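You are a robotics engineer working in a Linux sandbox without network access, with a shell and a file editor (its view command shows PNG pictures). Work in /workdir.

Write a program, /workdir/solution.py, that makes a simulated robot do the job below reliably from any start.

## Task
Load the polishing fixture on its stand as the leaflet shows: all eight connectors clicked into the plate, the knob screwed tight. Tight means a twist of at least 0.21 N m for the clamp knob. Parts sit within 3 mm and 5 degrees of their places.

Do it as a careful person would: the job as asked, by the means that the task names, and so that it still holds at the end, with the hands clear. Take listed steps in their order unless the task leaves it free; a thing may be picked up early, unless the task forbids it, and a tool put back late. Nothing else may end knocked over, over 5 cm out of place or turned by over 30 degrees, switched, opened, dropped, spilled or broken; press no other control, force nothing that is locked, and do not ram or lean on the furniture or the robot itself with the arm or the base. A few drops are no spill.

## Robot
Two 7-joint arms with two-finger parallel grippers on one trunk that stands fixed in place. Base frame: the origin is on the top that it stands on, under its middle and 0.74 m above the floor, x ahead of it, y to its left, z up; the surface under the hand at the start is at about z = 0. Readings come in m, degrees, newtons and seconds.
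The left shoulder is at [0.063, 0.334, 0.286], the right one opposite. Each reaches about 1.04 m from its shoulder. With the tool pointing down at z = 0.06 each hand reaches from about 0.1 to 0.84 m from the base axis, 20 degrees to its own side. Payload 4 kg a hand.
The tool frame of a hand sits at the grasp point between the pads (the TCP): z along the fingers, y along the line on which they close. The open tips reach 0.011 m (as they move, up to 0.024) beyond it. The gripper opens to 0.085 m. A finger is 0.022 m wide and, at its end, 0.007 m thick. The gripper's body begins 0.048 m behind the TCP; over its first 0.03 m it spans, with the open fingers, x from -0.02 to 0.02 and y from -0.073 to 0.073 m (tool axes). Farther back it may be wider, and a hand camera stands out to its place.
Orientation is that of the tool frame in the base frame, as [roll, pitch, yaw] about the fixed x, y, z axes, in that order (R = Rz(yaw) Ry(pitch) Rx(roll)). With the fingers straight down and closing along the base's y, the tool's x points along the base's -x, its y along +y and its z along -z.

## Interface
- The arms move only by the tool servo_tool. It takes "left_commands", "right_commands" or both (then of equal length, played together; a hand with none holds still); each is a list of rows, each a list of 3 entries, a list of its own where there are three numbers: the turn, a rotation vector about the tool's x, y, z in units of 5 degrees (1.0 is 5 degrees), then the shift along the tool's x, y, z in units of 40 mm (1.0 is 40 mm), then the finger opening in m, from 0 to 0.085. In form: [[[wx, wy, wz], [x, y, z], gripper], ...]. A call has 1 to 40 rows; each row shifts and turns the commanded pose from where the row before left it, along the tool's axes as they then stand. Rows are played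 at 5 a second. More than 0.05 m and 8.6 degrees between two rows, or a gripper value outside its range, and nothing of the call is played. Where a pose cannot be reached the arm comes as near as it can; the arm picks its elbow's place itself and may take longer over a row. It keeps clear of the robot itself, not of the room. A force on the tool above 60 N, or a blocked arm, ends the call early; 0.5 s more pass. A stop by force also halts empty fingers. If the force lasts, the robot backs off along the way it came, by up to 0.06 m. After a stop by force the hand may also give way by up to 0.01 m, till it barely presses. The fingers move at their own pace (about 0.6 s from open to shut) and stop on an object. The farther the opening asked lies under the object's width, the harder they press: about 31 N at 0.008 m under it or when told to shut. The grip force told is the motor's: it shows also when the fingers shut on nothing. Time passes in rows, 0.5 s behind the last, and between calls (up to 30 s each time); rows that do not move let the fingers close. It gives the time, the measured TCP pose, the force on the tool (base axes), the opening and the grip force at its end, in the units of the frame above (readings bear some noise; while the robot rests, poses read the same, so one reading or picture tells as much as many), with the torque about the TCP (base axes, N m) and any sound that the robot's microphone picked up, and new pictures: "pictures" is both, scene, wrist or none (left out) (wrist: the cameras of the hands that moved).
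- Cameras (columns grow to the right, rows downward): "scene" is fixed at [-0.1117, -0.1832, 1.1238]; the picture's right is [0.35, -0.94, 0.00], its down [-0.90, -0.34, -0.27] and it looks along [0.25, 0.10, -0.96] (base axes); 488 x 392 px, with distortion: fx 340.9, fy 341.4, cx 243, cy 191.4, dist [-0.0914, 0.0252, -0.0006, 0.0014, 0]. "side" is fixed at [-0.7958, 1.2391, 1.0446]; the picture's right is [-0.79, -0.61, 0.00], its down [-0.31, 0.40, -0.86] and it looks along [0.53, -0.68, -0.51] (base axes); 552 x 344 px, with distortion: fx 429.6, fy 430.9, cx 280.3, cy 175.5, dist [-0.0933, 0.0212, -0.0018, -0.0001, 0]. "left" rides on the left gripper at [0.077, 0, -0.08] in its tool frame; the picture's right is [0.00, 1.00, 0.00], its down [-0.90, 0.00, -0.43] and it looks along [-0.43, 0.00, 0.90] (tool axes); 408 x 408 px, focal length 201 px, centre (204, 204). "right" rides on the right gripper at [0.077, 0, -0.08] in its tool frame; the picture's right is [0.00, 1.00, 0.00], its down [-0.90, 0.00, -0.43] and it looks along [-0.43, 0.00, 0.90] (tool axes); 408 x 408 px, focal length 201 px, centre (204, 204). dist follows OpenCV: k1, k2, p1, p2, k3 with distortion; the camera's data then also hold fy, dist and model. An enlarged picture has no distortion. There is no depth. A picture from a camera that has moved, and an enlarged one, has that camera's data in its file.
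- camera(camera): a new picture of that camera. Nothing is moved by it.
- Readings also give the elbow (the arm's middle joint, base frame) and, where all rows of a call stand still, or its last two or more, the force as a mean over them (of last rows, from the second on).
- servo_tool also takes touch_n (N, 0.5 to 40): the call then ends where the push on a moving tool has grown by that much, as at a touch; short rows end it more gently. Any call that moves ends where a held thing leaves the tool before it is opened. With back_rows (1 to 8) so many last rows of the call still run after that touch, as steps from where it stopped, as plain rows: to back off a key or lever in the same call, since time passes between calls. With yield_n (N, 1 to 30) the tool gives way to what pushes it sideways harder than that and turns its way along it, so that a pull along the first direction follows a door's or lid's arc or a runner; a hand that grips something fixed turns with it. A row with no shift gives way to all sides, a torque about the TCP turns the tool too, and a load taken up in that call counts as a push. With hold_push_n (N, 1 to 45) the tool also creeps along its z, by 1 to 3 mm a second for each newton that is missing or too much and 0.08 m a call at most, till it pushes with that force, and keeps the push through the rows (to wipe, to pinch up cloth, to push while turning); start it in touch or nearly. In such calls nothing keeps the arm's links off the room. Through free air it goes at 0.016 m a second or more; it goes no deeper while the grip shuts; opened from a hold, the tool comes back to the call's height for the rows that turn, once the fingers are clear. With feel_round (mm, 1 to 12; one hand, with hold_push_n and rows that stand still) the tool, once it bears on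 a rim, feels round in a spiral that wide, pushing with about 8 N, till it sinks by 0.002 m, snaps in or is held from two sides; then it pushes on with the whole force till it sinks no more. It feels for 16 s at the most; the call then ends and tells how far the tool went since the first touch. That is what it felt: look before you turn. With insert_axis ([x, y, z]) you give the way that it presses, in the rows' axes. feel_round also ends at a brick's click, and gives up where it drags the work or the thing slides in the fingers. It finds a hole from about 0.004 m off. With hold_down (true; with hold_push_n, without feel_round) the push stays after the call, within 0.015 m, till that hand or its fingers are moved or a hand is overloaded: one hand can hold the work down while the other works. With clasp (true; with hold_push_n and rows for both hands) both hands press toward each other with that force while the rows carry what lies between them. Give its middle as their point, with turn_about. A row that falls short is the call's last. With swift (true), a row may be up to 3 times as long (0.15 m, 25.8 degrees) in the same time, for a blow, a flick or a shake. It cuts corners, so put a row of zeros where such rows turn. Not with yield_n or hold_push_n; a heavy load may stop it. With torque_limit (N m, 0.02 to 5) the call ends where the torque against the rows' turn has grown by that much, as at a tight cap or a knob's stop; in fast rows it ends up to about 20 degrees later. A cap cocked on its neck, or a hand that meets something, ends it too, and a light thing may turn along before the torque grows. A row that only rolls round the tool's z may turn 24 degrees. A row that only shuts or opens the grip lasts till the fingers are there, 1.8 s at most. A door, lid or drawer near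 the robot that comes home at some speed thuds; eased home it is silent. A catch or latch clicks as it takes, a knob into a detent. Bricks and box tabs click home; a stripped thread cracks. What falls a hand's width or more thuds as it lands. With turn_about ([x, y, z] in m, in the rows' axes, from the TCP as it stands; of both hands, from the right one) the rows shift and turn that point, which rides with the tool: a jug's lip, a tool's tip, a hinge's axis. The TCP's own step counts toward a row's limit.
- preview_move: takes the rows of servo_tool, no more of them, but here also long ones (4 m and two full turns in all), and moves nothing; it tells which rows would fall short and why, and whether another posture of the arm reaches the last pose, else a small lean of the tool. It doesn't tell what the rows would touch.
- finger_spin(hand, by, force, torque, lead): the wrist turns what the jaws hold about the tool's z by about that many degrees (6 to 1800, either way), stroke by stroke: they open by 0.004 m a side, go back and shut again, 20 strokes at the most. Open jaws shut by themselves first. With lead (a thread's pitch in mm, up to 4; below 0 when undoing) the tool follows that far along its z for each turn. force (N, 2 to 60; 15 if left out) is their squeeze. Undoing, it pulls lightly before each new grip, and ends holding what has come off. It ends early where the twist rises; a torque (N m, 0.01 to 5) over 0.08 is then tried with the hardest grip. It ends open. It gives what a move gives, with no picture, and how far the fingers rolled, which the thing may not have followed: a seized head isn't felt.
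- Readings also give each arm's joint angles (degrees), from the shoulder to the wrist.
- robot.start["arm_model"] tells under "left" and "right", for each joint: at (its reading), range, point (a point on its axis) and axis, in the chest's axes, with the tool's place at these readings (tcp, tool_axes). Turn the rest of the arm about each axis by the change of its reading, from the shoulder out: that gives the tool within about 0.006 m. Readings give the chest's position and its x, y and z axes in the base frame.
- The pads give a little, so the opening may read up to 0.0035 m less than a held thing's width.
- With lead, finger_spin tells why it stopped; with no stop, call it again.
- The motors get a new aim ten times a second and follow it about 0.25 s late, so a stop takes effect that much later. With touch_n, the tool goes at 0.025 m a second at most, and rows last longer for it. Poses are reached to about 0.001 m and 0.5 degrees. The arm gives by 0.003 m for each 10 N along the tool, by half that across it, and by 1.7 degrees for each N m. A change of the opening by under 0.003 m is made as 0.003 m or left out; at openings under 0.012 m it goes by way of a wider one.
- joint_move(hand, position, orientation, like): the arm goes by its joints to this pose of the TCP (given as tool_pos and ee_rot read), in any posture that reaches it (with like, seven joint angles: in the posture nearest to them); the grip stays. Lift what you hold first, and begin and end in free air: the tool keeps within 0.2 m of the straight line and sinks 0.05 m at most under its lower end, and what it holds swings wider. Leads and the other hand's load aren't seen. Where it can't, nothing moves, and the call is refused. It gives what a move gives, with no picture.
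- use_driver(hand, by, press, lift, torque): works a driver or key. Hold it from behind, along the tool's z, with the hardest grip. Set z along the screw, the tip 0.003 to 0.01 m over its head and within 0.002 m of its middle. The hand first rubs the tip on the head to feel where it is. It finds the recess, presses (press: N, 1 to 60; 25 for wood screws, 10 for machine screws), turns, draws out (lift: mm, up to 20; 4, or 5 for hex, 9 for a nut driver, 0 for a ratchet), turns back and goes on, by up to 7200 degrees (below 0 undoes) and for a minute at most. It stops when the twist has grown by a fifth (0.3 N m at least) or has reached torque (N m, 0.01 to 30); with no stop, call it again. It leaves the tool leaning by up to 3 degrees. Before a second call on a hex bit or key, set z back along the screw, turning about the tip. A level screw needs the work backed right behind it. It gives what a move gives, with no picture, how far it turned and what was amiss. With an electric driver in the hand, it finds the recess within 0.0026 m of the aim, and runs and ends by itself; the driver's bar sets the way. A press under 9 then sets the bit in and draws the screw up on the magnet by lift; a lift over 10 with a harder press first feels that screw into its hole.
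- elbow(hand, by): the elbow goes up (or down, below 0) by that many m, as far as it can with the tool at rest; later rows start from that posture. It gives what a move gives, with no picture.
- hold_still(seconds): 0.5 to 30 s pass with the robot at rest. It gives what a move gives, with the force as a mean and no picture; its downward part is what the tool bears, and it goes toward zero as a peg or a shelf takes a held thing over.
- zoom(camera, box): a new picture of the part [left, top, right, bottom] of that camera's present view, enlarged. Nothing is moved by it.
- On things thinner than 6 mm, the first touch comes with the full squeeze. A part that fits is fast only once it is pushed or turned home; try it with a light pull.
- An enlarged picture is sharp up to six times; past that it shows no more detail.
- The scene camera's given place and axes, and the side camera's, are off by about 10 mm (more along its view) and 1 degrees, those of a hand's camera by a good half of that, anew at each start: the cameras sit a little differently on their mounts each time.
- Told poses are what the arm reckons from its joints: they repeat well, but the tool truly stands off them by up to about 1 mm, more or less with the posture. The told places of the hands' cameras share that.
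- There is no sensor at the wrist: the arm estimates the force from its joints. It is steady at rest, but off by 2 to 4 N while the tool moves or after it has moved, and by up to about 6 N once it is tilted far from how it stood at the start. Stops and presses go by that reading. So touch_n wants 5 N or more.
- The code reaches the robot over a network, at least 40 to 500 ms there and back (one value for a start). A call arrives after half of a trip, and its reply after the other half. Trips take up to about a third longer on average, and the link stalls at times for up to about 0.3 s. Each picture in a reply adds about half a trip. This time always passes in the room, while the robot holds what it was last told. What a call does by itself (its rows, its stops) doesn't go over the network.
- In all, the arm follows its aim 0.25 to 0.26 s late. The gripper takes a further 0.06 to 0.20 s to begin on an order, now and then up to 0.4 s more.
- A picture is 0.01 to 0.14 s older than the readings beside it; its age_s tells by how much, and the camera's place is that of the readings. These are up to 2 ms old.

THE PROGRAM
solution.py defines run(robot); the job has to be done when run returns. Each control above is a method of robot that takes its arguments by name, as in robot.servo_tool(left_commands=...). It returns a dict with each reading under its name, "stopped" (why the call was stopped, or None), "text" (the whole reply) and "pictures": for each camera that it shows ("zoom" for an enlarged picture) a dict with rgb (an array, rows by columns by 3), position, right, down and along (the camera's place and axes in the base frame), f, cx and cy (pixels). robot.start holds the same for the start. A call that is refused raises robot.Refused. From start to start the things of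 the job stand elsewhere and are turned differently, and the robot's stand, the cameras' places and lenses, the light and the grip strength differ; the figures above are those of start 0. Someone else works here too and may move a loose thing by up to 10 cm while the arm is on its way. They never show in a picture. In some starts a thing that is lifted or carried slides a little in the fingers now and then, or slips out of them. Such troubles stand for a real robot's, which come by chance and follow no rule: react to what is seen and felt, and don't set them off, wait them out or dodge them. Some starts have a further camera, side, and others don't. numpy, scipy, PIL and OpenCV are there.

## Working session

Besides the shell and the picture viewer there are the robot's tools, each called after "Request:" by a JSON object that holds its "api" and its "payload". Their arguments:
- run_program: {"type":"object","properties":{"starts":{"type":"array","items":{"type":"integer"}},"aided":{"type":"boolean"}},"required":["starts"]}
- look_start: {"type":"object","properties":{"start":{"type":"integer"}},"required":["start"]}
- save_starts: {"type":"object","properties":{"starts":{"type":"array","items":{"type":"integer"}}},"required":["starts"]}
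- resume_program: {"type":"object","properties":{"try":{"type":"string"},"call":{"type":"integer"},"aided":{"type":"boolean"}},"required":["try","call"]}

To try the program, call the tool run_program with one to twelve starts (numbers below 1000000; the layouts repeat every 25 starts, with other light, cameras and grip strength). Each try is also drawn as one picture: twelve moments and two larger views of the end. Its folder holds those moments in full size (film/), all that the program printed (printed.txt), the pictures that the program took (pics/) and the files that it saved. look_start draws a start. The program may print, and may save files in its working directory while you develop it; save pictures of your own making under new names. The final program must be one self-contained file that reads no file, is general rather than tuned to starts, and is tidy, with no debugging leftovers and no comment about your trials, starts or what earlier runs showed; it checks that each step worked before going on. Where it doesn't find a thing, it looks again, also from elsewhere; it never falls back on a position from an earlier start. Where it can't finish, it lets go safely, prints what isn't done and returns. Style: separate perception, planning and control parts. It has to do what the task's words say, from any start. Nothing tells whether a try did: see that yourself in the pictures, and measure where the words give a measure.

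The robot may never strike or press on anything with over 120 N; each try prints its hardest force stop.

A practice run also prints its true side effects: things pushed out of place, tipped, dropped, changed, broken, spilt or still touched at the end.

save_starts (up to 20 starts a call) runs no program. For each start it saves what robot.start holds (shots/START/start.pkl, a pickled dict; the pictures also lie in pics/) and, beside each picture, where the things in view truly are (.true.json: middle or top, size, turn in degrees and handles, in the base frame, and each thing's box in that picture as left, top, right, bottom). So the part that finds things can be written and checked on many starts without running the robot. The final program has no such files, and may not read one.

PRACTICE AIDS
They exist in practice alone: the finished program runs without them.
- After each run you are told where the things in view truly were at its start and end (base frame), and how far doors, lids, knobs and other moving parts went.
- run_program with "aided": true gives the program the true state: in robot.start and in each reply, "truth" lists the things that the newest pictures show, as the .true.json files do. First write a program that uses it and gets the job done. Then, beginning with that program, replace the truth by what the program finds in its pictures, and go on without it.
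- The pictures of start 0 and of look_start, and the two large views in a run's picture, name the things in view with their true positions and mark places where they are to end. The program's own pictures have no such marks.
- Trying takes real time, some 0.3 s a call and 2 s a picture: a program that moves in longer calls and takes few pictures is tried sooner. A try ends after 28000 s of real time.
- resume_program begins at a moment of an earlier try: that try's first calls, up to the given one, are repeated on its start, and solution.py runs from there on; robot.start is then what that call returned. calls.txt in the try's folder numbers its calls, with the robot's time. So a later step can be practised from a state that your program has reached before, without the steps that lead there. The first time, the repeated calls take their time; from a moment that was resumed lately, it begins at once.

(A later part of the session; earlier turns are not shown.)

Request:
{"api": "run_program", "payload": {"starts": [52,57,53,54,58,61,62,65,67,77,80,82], "aided": false}}

```text
start 52: the program ran to its end; ended at 198 s after 138 calls; force stops 0; side effects: none; picture: runs/032_start52/film.png
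truly, at the start (base frame, m): polishing plate middle [0.054, -0.143, 0.047], turned 136.0 degrees; boot guide middle [-0.168, -0.096, 0.015], turned -99.0 degrees; large ring weight middle [0.371, -0.518, 0.007], turned 156.0 degrees; small ring weight middle [0.652, -0.332, 0.007], turned 144.0 degrees; cured connector middle [0.185, -0.364, 0.036], turned -25.0 degrees; cured connector middle [0.223, -0.382, 0.036], turned -25.0 degrees; cured connector middle [0.261, -0.4, 0.036], turned -25.0 degrees; cured connector middle [0.299, -0.418, 0.036], turned -25.0 degrees; cured connector middle [0.364, -0.379, 0.036], turned -19.0 degrees; cured connector middle [0.404, -0.392, 0.036], turned -19.0 degrees; cured connector middle [0.444, -0.406, 0.036], turned -19.0 degrees; cured connector middle [0.484, -0.419, 0.036], turned -19.0 degrees; clamp knob middle [0.358, -0.218, 0.009], turned -92.0 degrees; leaflet middle [0.461, -0.048, 0.133], turned -37.0 degrees; near connector holder middle [0.242, -0.391, 0.009], turned -25.0 degrees; far connector holder middle [0.424, -0.399, 0.009], turned -19.0 degrees
truly, at the end (base frame, m): polishing plate middle [0.251, -0.243, 0.077], turned 135.0 degrees; boot guide middle [-0.168, -0.096, 0.015], turned -99.0 degrees; large ring weight middle [0.371, -0.518, 0.007], turned 156.0 degrees; small ring weight middle [0.652, -0.332, 0.007], turned 144.0 degrees; cured connector middle [0.185, -0.364, 0.036], turned -25.0 degrees; cured connector middle [0.223, -0.382, 0.036], turned -25.0 degrees; cured connector middle [0.261, -0.4, 0.036], turned -25.0 degrees; cured connector middle [0.299, -0.418, 0.036], turned -25.0 degrees; cured connector middle [0.269, -0.2, 0.061], turned 134.0 degrees; cured connector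 middle [0.295, -0.262, 0.061], turned -45.0 degrees; cured connector middle [0.405, -0.435, 0.005], turned 172.0 degrees; cured connector middle [0.295, -0.225, 0.061], turned -44.0 degrees; clamp knob middle [0.358, -0.218, 0.009], turned -92.0 degrees
Setback: the connector slipped out.
Setback: no grasp brings the connector on.
Setback: no grasp brings the connector on.
Setback: no grasp brings the connector on.
Setback: no grasp brings the connector on.
Setback: no grasp brings the connector on.
Setback: no grasp brings the connector on.
Setback: no grasp brings the connector on.
Setback: no grasp brings the connector on.
Setback: no grasp brings the connector on.
Setback: no grasp brings the connector on.
Setback: no grasp brings the connector on.
Setback: no grasp brings the connector on.
Setback: no grasp brings the connector on.
Setback: no grasp brings the connector on.
Setback: no grasp brings the connector on.
Setback: no grasp brings the connector on.
Setback: no grasp brings the connector on.
Setback: no grasp brings the connector on.
Setback: no grasp brings the connector on.
Setback: no grasp brings the connector on.
Setback: no grasp brings the connector on.
Stopped (Failure): too many setbacks in a row.
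Not done: the far four connectors, the near four connectors, the boot guide, the large ring weight, the small ring weight, the clamp knob.
end {'calls': 138, 't': 197.6, 'pics': 50}

start 57: the program ran to its end; ended at 826 s after 470 calls; force stops 0; side effects: none; picture: runs/032_start57/film.png
truly, at the start (base frame, m): polishing plate middle [0.243, 0.027, 0.047], turned -50.0 degrees; boot guide middle [0.358, 0.27, 0.015], turned 83.0 degrees; large ring weight middle [0.214, -0.611, 0.007], turned 75.0 degrees; small ring weight middle [0.422, -0.524, 0.007], turned 133.0 degrees; cured connector middle [0.15, -0.315, 0.036], turned -79.0 degrees; cured connector middle [0.158, -0.356, 0.036], turned -79.0 degrees; cured connector middle [0.166, -0.398, 0.036], turned -79.0 degrees; cured connector middle [0.174, -0.439, 0.036], turned -79.0 degrees; cured connector middle [0.284, -0.377, 0.036], turned -75.0 degrees; cured connector middle [0.295, -0.418, 0.036], turned -75.0 degrees; cured connector middle [0.306, -0.458, 0.036], turned -75.0 degrees; cured connector middle [0.317, -0.499, 0.036], turned -75.0 degrees; clamp knob middle [0.442, 0.014, 0.009], turned 85.0 degrees; leaflet middle [0.462, -0.242, 0.133], turned -92.0 degrees; far connector holder middle [0.3, -0.438, 0.009], turned -75.0 degrees; near connector holder middle [0.162, -0.377, 0.009], turned -79.0 degrees
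truly, at the end (base frame, m): polishing plate middle [0.255, -0.2, 0.077], turned -89.0 degrees; boot guide middle [0.255, -0.2, 0.073], turned 46.0 degrees; large ring weight middle [0.255, -0.199, 0.094], turned -179.0 degrees; small ring weight middle [0.255, -0.199, 0.108], turned -166.0 degrees; cured connector middle [0.21, -0.182, 0.061], turned 92.0 degrees; cured connector middle [0.211, -0.219, 0.061], turned -89.0 degrees; cured connector middle [0.236, -0.156, 0.061], turned 91.0 degrees; cured connector middle [0.237, -0.244, 0.061], turned 91.0 degrees; cured connector middle [0.274, -0.244, 0.061], turned 91.0 degrees; cured connector middle [0.273, -0.155, 0.061], turned 90.0 degrees; cured connector middle [0.299, -0.218, 0.061], turned 91.0 degrees; cured connector middle [0.299, -0.181, 0.061], turned -89.0 degrees; clamp knob middle [0.255, -0.2, 0.124], turned 45.0 degrees
Setback: the right arm didn't arrive: stopped (right hand): the held thing left the tool; the commanded pose is now the measured one.
Setback: the connector slipped out.
Setback: a joint move was refused: it found no way there; nothing moved.
Setback: a joint move was refused: it found no way there; nothing moved.
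Setback: the fingers didn't close on the small ring weight.
Setback: something was moved.
The fixture is loaded and the knob is tight.
end {'calls': 470, 't': 825.8, 'pics': 147}

start 53: the program ran to its end; ended at 697 s after 397 calls; force stops 0; side effects: none; picture: runs/032_start53/film.png
truly, at the start (base frame, m): polishing plate middle [0.213, 0.188, 0.047], turned 156.0 degrees; boot guide middle [0.264, 0.451, 0.015], turned 110.0 degrees; large ring weight middle [0.281, -0.431, 0.007], turned 53.0 degrees; small ring weight middle [0.486, -0.26, 0.007], turned -78.0 degrees; cured connector middle [0.161, -0.05, 0.036], turned -86.0 degrees; cured connector middle [0.164, -0.092, 0.036], turned -86.0 degrees; cured connector middle [0.167, -0.134, 0.036], turned -86.0 degrees; cured connector middle [0.17, -0.176, 0.036], turned -86.0 degrees; cured connector middle [0.323, -0.126, 0.036], turned -88.0 degrees; cured connector middle [0.325, -0.168, 0.036], turned -88.0 degrees; cured connector middle [0.326, -0.21, 0.036], turned -88.0 degrees; cured connector middle [0.328, -0.252, 0.036], turned -88.0 degrees; clamp knob middle [0.339, 0.158, 0.009], turned -15.0 degrees; leaflet middle [0.492, 0.058, 0.133], turned -88.0 degrees; far connector holder middle [0.326, -0.189, 0.009], turned -88.0 degrees
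truly, at the end (base frame, m): polishing plate middle [0.255, 0.0, 0.077], turned 91.0 degrees; boot guide middle [0.255, 0.0, 0.073], turned 90.0 degrees; large ring weight middle [0.255, 0.0, 0.095], turned 49.0 degrees; small ring weight middle [0.255, -0.001, 0.109], turned -16.0 degrees; cured connector middle [0.211, -0.019, 0.061], turned -90.0 degrees; cured connector middle [0.21, 0.018, 0.061], turned -89.0 degrees; cured connector middle [0.237, -0.045, 0.061], turned 90.0 degrees; cured connector middle [0.236, 0.044, 0.061], turned -89.0 degrees; cured connector middle [0.273, 0.045, 0.061], turned -89.0 degrees; cured connector middle [0.299, -0.018, 0.061], turned -89.0 degrees; cured connector middle [0.274, -0.044, 0.061], turned -89.0 degrees; cured connector middle [0.299, 0.019, 0.061], turned -89.0 degrees; clamp knob middle [0.255, 0.0, 0.125], turned -49.0 degrees
Setback: the polishing plate slipped out.
Setback: the right arm didn't arrive: stopped (right hand): the held thing left the tool; the commanded pose is now the measured one.
Setback: the connector slipped out.
The fixture is loaded and the knob is tight.
end {'calls': 397, 't': 697.1, 'pics': 122}

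start 54: the program ran to its end; ended at 774 s after 351 calls; force stops 0; side effects: none; picture: runs/032_start54/film.png
truly, at the start (base frame, m): polishing plate middle [0.022, 0.171, 0.047], turned -97.0 degrees; boot guide middle [0.282, 0.462, 0.015], turned 66.0 degrees; large ring weight middle [0.193, -0.336, 0.007], turned 32.0 degrees; small ring weight middle [0.312, -0.123, 0.007], turned 96.0 degrees; cured connector middle [0.068, -0.065, 0.036], turned -82.0 degrees; cured connector middle [0.073, -0.106, 0.036], turned -82.0 degrees; cured connector middle [0.079, -0.148, 0.036], turned -82.0 degrees; cured connector middle [0.084, -0.189, 0.036], turned -82.0 degrees; cured connector middle [0.192, -0.094, 0.036], turned -70.0 degrees; cured connector middle [0.206, -0.134, 0.036], turned -70.0 degrees; cured connector middle [0.221, -0.173, 0.036], turned -70.0 degrees; cured connector middle [0.235, -0.212, 0.036], turned -70.0 degrees; clamp knob middle [0.218, 0.197, 0.009], turned 152.0 degrees; leaflet middle [0.481, -0.004, 0.133], turned -84.0 degrees; far connector holder middle [0.214, -0.153, 0.009], turned -70.0 degrees
truly, at the end (base frame, m): polishing plate middle [0.205, 0.05, 0.077], turned -88.0 degrees; boot guide middle [0.205, 0.05, 0.073], turned -43.0 degrees; large ring weight middle [0.205, 0.05, 0.094], turned 4.0 degrees; small ring weight middle [0.205, 0.049, 0.108], turned 68.0 degrees; cured connector middle [0.185, 0.094, 0.061], turned -89.0 degrees; cured connector middle [0.16, 0.067, 0.061], turned -88.0 degrees; cured connector middle [0.188, 0.005, 0.061], turned -88.0 degrees; cured connector middle [0.161, 0.03, 0.061], turned 91.0 degrees; cured connector middle [0.25, 0.033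, 0.061], turned -89.0 degrees; cured connector middle [0.249, 0.069, 0.061], turned -88.0 degrees; cured connector middle [0.222, 0.095, 0.061], turned -88.0 degrees; cured connector middle [0.225, 0.006, 0.061], turned -88.0 degrees; clamp knob middle [0.205, 0.05, 0.124], turned 98.0 degrees
Setback: the boot guide isn't seen in its place.
The fixture is loaded and the knob is tight.
end {'calls': 351, 't': 773.4, 'pics': 116}

start 58: the program ran to its end; ended at 607 s after 330 calls; force stops 0; side effects: none; picture: runs/032_start58/film.png
truly, at the start (base frame, m): polishing plate middle [0.226, 0.262, 0.047], turned 19.0 degrees; boot guide middle [0.221, 0.451, 0.015], turned -124.0 degrees; large ring weight middle [0.18, -0.367, 0.007], turned -35.0 degrees; small ring weight middle [0.202, -0.273, 0.007], turned -104.0 degrees; cured connector middle [0.05, -0.091, 0.036], turned -64.0 degrees; cured connector middle [0.069, -0.129, 0.036], turned -64.0 degrees; cured connector middle [0.087, -0.167, 0.036], turned -64.0 degrees; cured connector middle [0.105, -0.204, 0.036], turned -64.0 degrees; cured connector middle [0.281, -0.078, 0.036], turned -76.0 degrees; cured connector middle [0.291, -0.119, 0.036], turned -76.0 degrees; cured connector middle [0.301, -0.16, 0.036], turned -76.0 degrees; cured connector middle [0.311, -0.2, 0.036], turned -76.0 degrees; clamp knob middle [0.343, 0.092, 0.009], turned 58.0 degrees; leaflet middle [0.494, 0.073, 0.133], turned -91.0 degrees; far connector holder middle [0.296, -0.139, 0.009], turned -76.0 degrees
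truly, at the end (base frame, m): polishing plate middle [0.205, 0.05, 0.077], turned 92.0 degrees; boot guide middle [0.205, 0.05, 0.073], turned -134.0 degrees; large ring weight middle [0.205, 0.051, 0.094], turned -76.0 degrees; small ring weight middle [0.205, 0.05, 0.108], turned -117.0 degrees; cured connector middle [0.188, 0.005, 0.061], turned -88.0 degrees; cured connector middle [0.185, 0.094, 0.061], turned -89.0 degrees; cured connector middle [0.16, 0.067, 0.061], turned -89.0 degrees; cured connector middle [0.161, 0.031, 0.061], turned 92.0 degrees; cured connector middle [0.25, 0.033, 0.061], turned -89.0 degrees; cured connector middle [0.225, 0.006, 0.061], turned -88.0 degrees; cured connector middle [0.222, 0.095, 0.061], turned -88.0 degrees; cured connector middle [0.249, 0.07, 0.061], turned -88.0 degrees; clamp knob middle [0.205, 0.05, 0.124], turned 2.0 degrees
Setback: the boot guide isn't seen in its place.
The fixture is loaded and the knob is tight.
end {'calls': 330, 't': 606.8, 'pics': 102}

start 61: the program ran to its end; ended at 607 s after 324 calls; force stops 0; side effects: none; picture: runs/032_start61/film.png
truly, at the start (base frame, m): polishing plate middle [0.183, 0.195, 0.047], turned 92.0 degrees; boot guide middle [0.231, 0.401, 0.015], turned 153.0 degrees; large ring weight middle [0.302, -0.396, 0.007], turned -81.0 degrees; small ring weight middle [0.047, -0.129, 0.007], turned -53.0 degrees; cured connector middle [0.212, -0.124, 0.036], turned -85.0 degrees; cured connector middle [0.215, -0.166, 0.036], turned -85.0 degrees; cured connector middle [0.218, -0.208, 0.036], turned -85.0 degrees; cured connector middle [0.222, -0.25, 0.036], turned -85.0 degrees; cured connector middle [0.312, -0.121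, 0.036], turned -69.0 degrees; cured connector middle [0.327, -0.16, 0.036], turned -69.0 degrees; cured connector middle [0.343, -0.2, 0.036], turned -69.0 degrees; cured connector middle [0.358, -0.239, 0.036], turned -69.0 degrees; clamp knob middle [0.366, 0.227, 0.009], turned -37.0 degrees; leaflet middle [0.523, -0.08, 0.133], turned -89.0 degrees; far connector holder middle [0.335, -0.18, 0.009], turned -69.0 degrees; near connector holder middle [0.217, -0.187, 0.009], turned -85.0 degrees
truly, at the end (base frame, m): polishing plate middle [0.255, 0.0, 0.077], turned 91.0 degrees; boot guide middle [0.254, 0.0, 0.073], turned 137.0 degrees; large ring weight middle [0.254, 0.0, 0.094], turned -133.0 degrees; small ring weight middle [0.255, 0.0, 0.108], turned -8.0 degrees; cured connector middle [0.211, -0.02, 0.061], turned -89.0 degrees; cured connector middle [0.236, 0.044, 0.061], turned -89.0 degrees; cured connector middle [0.21, 0.017, 0.061], turned 90.0 degrees; cured connector middle [0.237, -0.045, 0.061], turned -89.0 degrees; cured connector middle [0.274, -0.044, 0.061], turned -89.0 degrees; cured connector middle [0.272, 0.044, 0.061], turned -89.0 degrees; cured connector middle [0.299, 0.019, 0.061], turned -89.0 degrees; cured connector middle [0.3, -0.018, 0.061], turned -88.0 degrees; clamp knob middle [0.255, 0.0, 0.124], turned -98.0 degrees
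Setback: the fingers didn't close on the clamp knob.
Setback: something was moved.
The fixture is loaded and the knob is tight.
end {'calls': 324, 't': 606.9, 'pics': 103}

start 62: the program ran to its end; ended at 770 s after 359 calls; force stops 0; side effects: none; picture: runs/032_start62/film.png
truly, at the start (base frame, m): polishing plate middle [0.157, 0.157, 0.047], turned 98.0 degrees; boot guide middle [0.289, 0.404, 0.015], turned -150.0 degrees; large ring weight middle [0.146, -0.43, 0.007], turned -143.0 degrees; small ring weight middle [0.089, -0.182, 0.007], turned -167.0 degrees; cured connector middle [0.356, -0.171, 0.036], turned -99.0 degrees; cured connector middle [0.349, -0.212, 0.036], turned -99.0 degrees; cured connector middle [0.342, -0.254, 0.036], turned -99.0 degrees; cured connector middle [0.336, -0.295, 0.036], turned -99.0 degrees; clamp knob middle [0.375, 0.077, 0.009], turned 122.0 degrees; leaflet middle [0.524, -0.051, 0.133], turned -91.0 degrees; far connector holder middle [0.346, -0.233, 0.009], turned -99.0 degrees; near connector holder middle [0.225, -0.219, 0.009], turned -88.0 degrees; leaflet middle [0.876, -0.08, 0.133], turned 90.0 degrees
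truly, at the end (base frame, m): polishing plate middle [0.255, 0.0, 0.077], turned 91.0 degrees; boot guide middle [0.255, 0.0, 0.073], turned -132.0 degrees; large ring weight middle [0.254, 0.0, 0.094], turned -177.0 degrees; small ring weight middle [0.255, 0.0, 0.108], turned -118.0 degrees; cured connector middle [0.236, 0.044, 0.061], turned -89.0 degrees; cured connector middle [0.272, 0.045, 0.061], turned -88.0 degrees; cured connector middle [0.274, -0.044, 0.061], turned -89.0 degrees; cured connector middle [0.299, 0.02, 0.061], turned -89.0 degrees; cured connector middle [0.3, -0.017, 0.061], turned -88.0 degrees; clamp knob middle [0.255, 0.0, 0.124], turned 70.0 degrees
Setback: something was moved.
Setback: something was moved.
The fixture is loaded and the knob is tight.
end {'calls': 359, 't': 769.6, 'pics': 131}

start 65: the program ran to its end; ended at 615 s after 341 calls; force stops 0; side effects: none; picture: runs/032_start65/film.png
truly, at the start (base frame, m): polishing plate middle [0.197, 0.17, 0.047], turned -122.0 degrees; boot guide middle [0.289, 0.389, 0.015], turned 157.0 degrees; large ring weight middle [0.414, -0.348, 0.007], turned -102.0 degrees; small ring weight middle [0.385, -0.2, 0.007], turned -176.0 degrees; cured connector middle [0.189, -0.174, 0.036], turned -98.0 degrees; cured connector middle [0.183, -0.216, 0.036], turned -98.0 degrees; cured connector middle [0.177, -0.257, 0.036], turned -98.0 degrees; cured connector middle [0.172, -0.299, 0.036], turned -98.0 degrees; cured connector middle [0.289, -0.129, 0.036], turned -84.0 degrees; cured connector middle [0.294, -0.171, 0.036], turned -84.0 degrees; cured connector middle [0.298, -0.213, 0.036], turned -84.0 degrees; cured connector middle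 [0.302, -0.255, 0.036], turned -84.0 degrees; clamp knob middle [0.497, 0.268, 0.009], turned -43.0 degrees; leaflet middle [0.533, -0.077, 0.133], turned -87.0 degrees; far connector holder middle [0.296, -0.192, 0.009], turned -84.0 degrees; near connector holder middle [0.18, -0.237, 0.009], turned -98.0 degrees
truly, at the end (base frame, m): polishing plate middle [0.255, 0.0, 0.077], turned -89.0 degrees; boot guide middle [0.255, 0.0, 0.073], turned 137.0 degrees; large ring weight middle [0.255, 0.0, 0.094], turned -13.0 degrees; small ring weight middle [0.255, 0.0, 0.108], turned -118.0 degrees; cured connector middle [0.236, 0.044, 0.061], turned -89.0 degrees; cured connector middle [0.238, -0.045, 0.061], turned -89.0 degrees; cured connector middle [0.211, -0.02, 0.061], turned -89.0 degrees; cured connector middle [0.21, 0.017, 0.061], turned 91.0 degrees; cured connector middle [0.3, -0.018, 0.061], turned -88.0 degrees; cured connector middle [0.299, 0.019, 0.061], turned -89.0 degrees; cured connector middle [0.275, -0.044, 0.061], turned -88.0 degrees; cured connector middle [0.272, 0.044, 0.061], turned -88.0 degrees; clamp knob middle [0.255, 0.0, 0.124], turned -156.0 degrees
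The fixture is loaded and the knob is tight.
end {'calls': 341, 't': 614.6, 'pics': 104}

start 67: the program ran to its end; ended at 663 s after 349 calls; force stops 0; side effects: none; picture: runs/032_start67/film.png
truly, at the start (base frame, m): polishing plate middle [0.243, 0.269, 0.047], turned -97.0 degrees; boot guide middle [0.304, 0.492, 0.015], turned -157.0 degrees; large ring weight middle [0.171, -0.406, 0.007], turned -25.0 degrees; small ring weight middle [0.015, -0.215, 0.007], turned 178.0 degrees; cured connector middle [0.103, -0.005, 0.036], turned -68.0 degrees; cured connector middle [0.118, -0.044, 0.036], turned -68.0 degrees; cured connector middle [0.134, -0.083, 0.036], turned -68.0 degrees; cured connector middle [0.15, -0.122, 0.036], turned -68.0 degrees; cured connector middle [0.308, -0.045, 0.036], turned -93.0 degrees; cured connector middle [0.306, -0.087, 0.036], turned -93.0 degrees; cured connector middle [0.304, -0.129, 0.036], turned -93.0 degrees; cured connector middle [0.302, -0.171, 0.036], turned -93.0 degrees; clamp knob middle [0.302, 0.136, 0.009], turned 5.0 degrees; leaflet middle [0.481, 0.1, 0.133], turned -86.0 degrees; far connector holder middle [0.305, -0.108, 0.009], turned -93.0 degrees; near connector holder middle [0.126, -0.064, 0.009], turned -68.0 degrees
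truly, at the end (base frame, m): polishing plate middle [0.205, 0.05, 0.077], turned -89.0 degrees; boot guide middle [0.205, 0.05, 0.073], turned 46.0 degrees; large ring weight middle [0.205, 0.049, 0.094], turned -69.0 degrees; small ring weight middle [0.205, 0.049, 0.108], turned -120.0 degrees; cured connector middle [0.16, 0.067, 0.061], turned -89.0 degrees; cured connector middle [0.161, 0.031, 0.061], turned -89.0 degrees; cured connector middle [0.188, 0.005, 0.061], turned -89.0 degrees; cured connector middle [0.185, 0.094, 0.061], turned -89.0 degrees; cured connector middle [0.25, 0.033, 0.061], turned -89.0 degrees; cured connector middle [0.222, 0.095, 0.061], turned -88.0 degrees; cured connector middle [0.224, 0.006, 0.061], turned -89.0 degrees; cured connector middle [0.249, 0.069, 0.061], turned -88.0 degrees; clamp knob middle [0.205, 0.05, 0.124], turned -38.0 degrees
The fixture is loaded and the knob is tight.
end {'calls': 349, 't': 662.8, 'pics': 131}

start 77: the program ran to its end; ended at 768 s after 398 calls; force stops 0; side effects: none; picture: runs/032_start77/film.png
truly, at the start (base frame, m): polishing plate middle [0.054, -0.143, 0.047], turned 136.0 degrees; boot guide middle [-0.168, -0.096, 0.015], turned -99.0 degrees; large ring weight middle [0.371, -0.517, 0.007], turned 156.0 degrees; small ring weight middle [0.652, -0.332, 0.007], turned 144.0 degrees; cured connector middle [0.185, -0.364, 0.036], turned -25.0 degrees; cured connector middle [0.223, -0.382, 0.036], turned -25.0 degrees; cured connector middle [0.261, -0.4, 0.036], turned -25.0 degrees; cured connector middle [0.299, -0.418, 0.036], turned -25.0 degrees; cured connector middle [0.365, -0.379, 0.036], turned -19.0 degrees; cured connector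 middle [0.404, -0.392, 0.036], turned -19.0 degrees; cured connector middle [0.444, -0.406, 0.036], turned -19.0 degrees; cured connector middle [0.484, -0.419, 0.036], turned -19.0 degrees; clamp knob middle [0.358, -0.218, 0.009], turned -92.0 degrees; leaflet middle [0.461, -0.048, 0.133], turned -37.0 degrees; far connector holder middle [0.424, -0.399, 0.009], turned -19.0 degrees; near connector holder middle [0.242, -0.391, 0.009], turned -25.0 degrees
truly, at the end (base frame, m): polishing plate middle [0.251, -0.244, 0.077], turned 136.0 degrees; boot guide middle [0.25, -0.244, 0.073], turned -44.0 degrees; large ring weight middle [0.25, -0.243, 0.094], turned 157.0 degrees; small ring weight middle [0.251, -0.244, 0.108], turned -125.0 degrees; cured connector middle [0.233, -0.288, 0.061], turned 136.0 degrees; cured connector middle [0.207, -0.263, 0.061], turned 136.0 degrees; cured connector middle [0.27, -0.288, 0.061], turned -44.0 degrees; cured connector middle [0.206, -0.226, 0.061], turned -44.0 degrees; cured connector middle [0.232, -0.2, 0.061], turned 135.0 degrees; cured connector middle [0.268, -0.199, 0.061], turned 136.0 degrees; cured connector middle [0.295, -0.261, 0.061], turned -44.0 degrees; cured connector middle [0.295, -0.224, 0.061], turned -45.0 degrees; clamp knob middle [0.251, -0.244, 0.124], turned -115.0 degrees
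Setback: the boot guide isn't seen in its place.
The fixture is loaded and the knob is tight.
end {'calls': 398, 't': 767.5, 'pics': 115}

start 80: the program ran to its end; ended at 62 s after 24 calls; force stops 0; side effects: none; picture: runs/032_start80/film.png
truly, at the start (base frame, m): polishing plate middle [0.138, -0.019, 0.047], turned -171.0 degrees; boot guide middle [0.16, 0.175, 0.015], turned -107.0 degrees; large ring weight middle [0.41, -0.45, 0.007], turned 6.0 degrees; small ring weight middle [0.317, -0.557, 0.007], turned 171.0 degrees; cured connector middle [0.181, -0.329, 0.036], turned -105.0 degrees; cured connector middle [0.17, -0.369, 0.036], turned -105.0 degrees; cured connector middle [0.159, -0.41, 0.036], turned -105.0 degrees; cured connector middle [0.148, -0.45, 0.036], turned -105.0 degrees; cured connector middle [0.29, -0.344, 0.036], turned -99.0 degrees; cured connector middle [0.284, -0.385, 0.036], turned -99.0 degrees; cured connector middle [0.277, -0.427, 0.036], turned -99.0 degrees; cured connector middle [0.27, -0.468, 0.036], turned -99.0 degrees; clamp knob middle [0.25, 0.058, 0.009], turned -143.0 degrees; leaflet middle [0.483, -0.132, 0.133], turned -101.0 degrees; far connector holder middle [0.28, -0.406, 0.009], turned -99.0 degrees; near connector holder middle [0.164, -0.389, 0.009], turned -105.0 degrees
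truly, at the end (base frame, m): polishing plate middle [0.138, -0.019, 0.047], turned -171.0 degrees; boot guide middle [0.16, 0.175, 0.015], turned -107.0 degrees; large ring weight middle [0.41, -0.45, 0.007], turned 6.0 degrees; small ring weight middle [0.317, -0.557, 0.007], turned 171.0 degrees; cured connector middle [0.181, -0.329, 0.036], turned -105.0 degrees; cured connector middle [0.17, -0.369, 0.036], turned -105.0 degrees; cured connector middle [0.159, -0.41, 0.036], turned -105.0 degrees; cured connector middle [0.148, -0.45, 0.036], turned -105.0 degrees; cured connector middle [0.29, -0.344, 0.036], turned -99.0 degrees; cured connector middle [0.284, -0.385, 0.036], turned -99.0 degrees; cured connector middle [0.277, -0.427, 0.036], turned -99.0 degrees; cured connector middle [0.27, -0.468, 0.036], turned -99.0 degrees; clamp knob middle [0.25, 0.058, 0.009], turned -143.0 degrees
Setback: no grasp brings the polishing plate on.
Setback: no grasp brings the polishing plate on.
Setback: no grasp brings the polishing plate on.
Setback: no grasp brings the polishing plate on.
Setback: no grasp brings the polishing plate on.
Setback: no grasp brings the polishing plate on.
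Setback: no grasp brings the polishing plate on.
Setback: no grasp brings the polishing plate on.
Setback: no grasp brings the polishing plate on.
Setback: no grasp brings the polishing plate on.
Setback: no grasp brings the polishing plate on.
Setback: no grasp brings the polishing plate on.
Setback: no grasp brings the polishing plate on.
Setback: no grasp brings the polishing plate on.
Setback: no grasp brings the polishing plate on.
Setback: no grasp brings the polishing plate on.
Setback: no grasp brings the polishing plate on.
Setback: no grasp brings the polishing plate on.
Setback: no grasp brings the polishing plate on.
Setback: no grasp brings the polishing plate on.
Setback: no grasp brings the polishing plate on.
Stopped (Failure): too many setbacks in a row.
Not done: the plate on its stand, the far four connectors, the near four connectors, the boot guide, the large ring weight, the small ring weight, the clamp knob.
end {'calls': 24, 't': 61.7, 'pics': 21}

start 82: the program ran to its end; ended at 787 s after 399 calls; force stops 0; side effects: none; picture: runs/032_start82/film.png
truly, at the start (base frame, m): polishing plate middle [0.243, 0.027, 0.047], turned -50.0 degrees; boot guide middle [0.358, 0.27, 0.015], turned 83.0 degrees; large ring weight middle [0.214, -0.611, 0.007], turned 75.0 degrees; small ring weight middle [0.422, -0.524, 0.007], turned 133.0 degrees; cured connector middle [0.15, -0.315, 0.036], turned -79.0 degrees; cured connector middle [0.158, -0.356, 0.036], turned -79.0 degrees; cured connector middle [0.166, -0.398, 0.036], turned -79.0 degrees; cured connector middle [0.174, -0.439, 0.036], turned -79.0 degrees; cured connector middle [0.284, -0.377, 0.036], turned -75.0 degrees; cured connector middle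 [0.295, -0.418, 0.036], turned -75.0 degrees; cured connector middle [0.306, -0.458, 0.036], turned -75.0 degrees; cured connector middle [0.317, -0.499, 0.036], turned -75.0 degrees; clamp knob middle [0.442, 0.014, 0.009], turned 85.0 degrees; leaflet middle [0.462, -0.242, 0.133], turned -92.0 degrees; far connector holder middle [0.3, -0.438, 0.009], turned -75.0 degrees; near connector holder middle [0.162, -0.377, 0.009], turned -79.0 degrees
truly, at the end (base frame, m): polishing plate middle [0.255, -0.2, 0.077], turned -89.0 degrees; boot guide middle [0.255, -0.2, 0.073], turned 46.0 degrees; large ring weight middle [0.255, -0.2, 0.094], turned 91.0 degrees; small ring weight middle [0.255, -0.201, 0.108], turned 149.0 degrees; cured connector middle [0.21, -0.182, 0.061], turned 91.0 degrees; cured connector middle [0.237, -0.244, 0.061], turned -89.0 degrees; cured connector middle [0.211, -0.219, 0.061], turned -88.0 degrees; cured connector middle [0.236, -0.156, 0.061], turned 90.0 degrees; cured connector middle [0.274, -0.244, 0.061], turned 91.0 degrees; cured connector middle [0.299, -0.218, 0.061], turned -89.0 degrees; cured connector middle [0.273, -0.155, 0.061], turned 90.0 degrees; cured connector middle [0.299, -0.181, 0.061], turned 90.0 degrees; clamp knob middle [0.255, -0.2, 0.124], turned 16.0 degrees
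Setback: the polishing plate has slid in the fingers.
The fixture is loaded and the knob is tight.
end {'calls': 399, 't': 786.8, 'pics': 125}
```

```bash
cd /workdir; cut -c1-600 runs/032_start80/debug.txt | head -40; echo; grep WORLD runs/031_start55/debug.txt runs/030_start5/debug.txt runs/029_start30/debug.txt | cut -c1-700; grep -h "PICK pol" -A0 runs/031_start55/debug.txt runs/030_start5/debug.txt runs/029_start30/debug.txt;  grep -h "PLACE pol" -A0 runs/031_start55/debug.txt runs/030_start5/debug.txt runs/029_start30/debug.txt
```

```text
[2 t0] mount 0.91 [-0.43  2.16  3.76]
[4 t0]   fit#4 stand [ 255.01 -199.11   -0.39] d[ 0.01 -1.61 -0.39] y90.0 s0.61/0.66
[5 t0]   fit#5 large ring weight [ 289.46 -344.73    0.06] d[-0.54  2.77  0.06] y-0.0 s0.22/1.00
[6 t0]   fit#6 small ring weight [ 290.96 -338.47   -0.01] d[ 0.96  1.53 -0.01] y-0.0 s0.18/1.00
[7 t0]   fit#7 small ring weight [ 281.94 -386.29    0.05] d[-0.56  1.21  0.05] y-0.0 s0.20/0.94
[8 t0]   fit#8 clamp knob [250.76  58.59  -0.  ] d[ 0.76 -1.41 -0.  ] y0.0 s0.98/1.00
[10 t0] mount 0.99 [-0.8  -3.66 -4.74]
[12 t0]   fit#12 connector holder [ 280.97 -406.12   -0.22] d[-1.53 -1.12 -0.22] y80.8 s0.87/1.00
[13 t0]   fit#13 connector holder [ 436.18 -313.79    0.04] d[1.18 3.71 0.04] y168.8 s0.23/1.00
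[14 t0]   fit#14 large ring weight [ 410.52 -449.8    -0.54] d[-1.98  0.2  -0.54] y0.0 s0.69/1.00
[15 t0]   fit#15 small ring weight [ 317.82 -556.88   -0.23] d[ 0.32  0.62 -0.23] y0.0 s0.82/1.00
[16 t0] drift 0.96
[18 t0]   fit#18 connector holder [ 164.91 -388.96    0.54] d[-0.09  1.04  0.54] y75.0 s0.91/1.00
[19 t0]   fit#19 polishing plate [138.2  -18.21   0.27] d[ 0.7  -0.71  0.27] y8.7 s1.00/1.01
[20 t0]   fit#20 boot guide [159.17 175.78   0.03] d[1.67 3.28 0.03] y28.6 s0.56/1.00
[21 t0] WORLD [('stand', [0.255, -0.199], 90), ('clamp knob', [0.251, 0.059], 0), ('connector holder', [0.281, -0.406], 81), ('large ring weight', [0.411, -0.45], 0), ('small ring weight', [0.318, -0.557], 0), ('connector holder', [0.165, -0.389], 75), ('polishing plate', [0.138, -0.018], 9), ('boot guide', [0.159, 0.176], 29), ('leaflet', [0.321, -0.318], -81), ('connector', [0.271, -0.468], 81), ('connector', [0.278, -0.427], 81), ('connector', [0.284, -0.385], 81), ('connector', [0.291, -0.344], 81), ('connector', [0.149, -0.45], 75), ('connector', [0.159, -0.409], 75), ('connector', [0.17,
[21 t0] PRINT Setback: no grasp brings the polishing plate on.
[21 t0] PRINT Setback: no grasp brings the polishing plate on.
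[21 t0] PRINT Setback: no grasp brings the polishing plate on.
[21 t0] PRINT Setback: no grasp brings the polishing plate on.
[21 t0] PRINT Setback: no grasp brings the polishing plate on.
[21 t0] PRINT Setback: no grasp brings the polishing plate on.
[21 t0] PRINT Setback: no grasp brings the polishing plate on.
[21 t0] PRINT Setback: no grasp brings the polishing plate on.
[21 t0] PRINT Setback: no grasp brings the polishing plate on.
[21 t0] PRINT Setback: no grasp brings the polishing plate on.
[21 t0] PRINT Setback: no grasp brings the polishing plate on.
[21 t0] PRINT Setback: no grasp brings the polishing plate on.
[21 t0] PRINT Setback: no grasp brings the polishing plate on.
[21 t0] PRINT Setback: no grasp brings the polishing plate on.
[21 t0] PRINT Setback: no grasp brings the polishing plate on.
[21 t0] PRINT Setback: no grasp brings the polishing plate on.
[21 t0] PRINT Setback: no grasp brings the polishing plate on.
[21 t0] PRINT Setback: no grasp brings the polishing plate on.
[21 t0] PRINT Setback: no grasp brings the polishing plate on.
[21 t0] PRINT Setback: no grasp brings the polishing plate on.
[21 t0] PRINT Setback: no grasp brings the polishing plate on.
[21 t0] PRINT Stopped (Failure): too many setbacks in a row.
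[22 t50]   joint l  [539.3 360.9 414.5] F[ 0.1 -3.2  0.2] g85.2 dq1 q[-6. 14. -5. 72.  3. 82. 65.]   
[23 t54]   joint l  [273.8 633.1 446.7] F[ 1.9 -1.5 -0.1] g85.2 dq3 q[-52. -10.   2.  95.   1.  70.  -1.]   

runs/031_start55/debug.txt:[21 t0] WORLD [('stand', [0.255, -0.2], 90), ('connector holder', [0.287, -0.364], 81), ('large ring weight', [0.41, -0.449], 0), ('clamp knob', [0.251, 0.058], 0), ('small ring weight', [0.318, -0.558], 0), ('connector holder', [0.165, -0.39], 75), ('polishing plate', [0.139, -0.019], 9), ('boot guide', [0.16, 0.175], 28), ('leaflet', [0.484, -0.131], -101), ('connector', [0.277, -0.426], 81), ('connector', [0.284, -0.385], 81), ('connector', [0.29, -0.344], 81), ('connector', [0.297, -0.302], 81), ('connector', [0.149, -0.451], 75), ('connector', [0.16, -0.41], 75), ('connector', [0.171, -0.369], 75), ('connector', [0.181, -0.329], 75)] LOST []
runs/030_start5/debug.txt:[35 t46] WORLD [('stand', [0.254, -0.2], 90), ('clamp knob', [0.25, 0.058], 0), ('connector holder', [0.28, -0.406], 81), ('large ring weight', [0.41, -0.45], 0), ('small ring weight', [0.317, -0.557], 0), ('polishing plate', [0.139, -0.018], 9), ('boot guide', [0.16, 0.175], 28), ('leaflet', [0.484, -0.131], -101), ('connector holder', [0.164, -0.389], 75), ('connector', [0.27, -0.468], 81), ('connector', [0.277, -0.427], 81), ('connector', [0.284, -0.385], 81), ('connector', [0.291, -0.344], 81), ('connector', [0.148, -0.45], 75), ('connector', [0.159, -0.409], 75), ('connector', [0.169, -0.369], 75), ('connector', [0.18, -0.328], 75)] LOST []
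runs/029_start30/debug.txt:[19 t0] WORLD [('stand', [0.257, -0.199], 90), ('clamp knob', [0.252, 0.059], 0), ('connector holder', [0.281, -0.406], 81), ('connector holder', [0.165, -0.389], 75), ('large ring weight', [0.41, -0.45], 0), ('small ring weight', [0.317, -0.557], 0), ('polishing plate', [0.14, -0.018], 9), ('boot guide', [0.162, 0.176], 28), ('leaflet', [0.485, -0.132], -101), ('connector', [0.27, -0.468], 81), ('connector', [0.277, -0.427], 81), ('connector', [0.284, -0.385], 81), ('connector', [0.291, -0.344], 81), ('connector', [0.149, -0.45], 75), ('connector', [0.159, -0.41], 75), ('connector', [0.17, -0.369], 75), ('connector', [0.181, -0.328], 75)] LOST []
[21 t0] PICK polishing plate left y180 t0 c1 [139.28 -19.    -0.35]
--
[35 t46] PICK polishing plate right y15 t0 c1 [138.66 -18.42  -0.64]
--
[19 t0] PICK polishing plate left y150 t0 c1 [140.27 -18.11   0.43]
[31 t31] PLACE polishing plate left y180 t0 c0 [ 255.   -199.89   29.24] 
--
[44 t62] PLACE polishing plate right y195 t0 c3 [ 254.35 -199.81   29.28] 
--
[29 t29] PLACE polishing plate left y150 t0 c0 [ 256.74 -199.4    29.6 ] 
```

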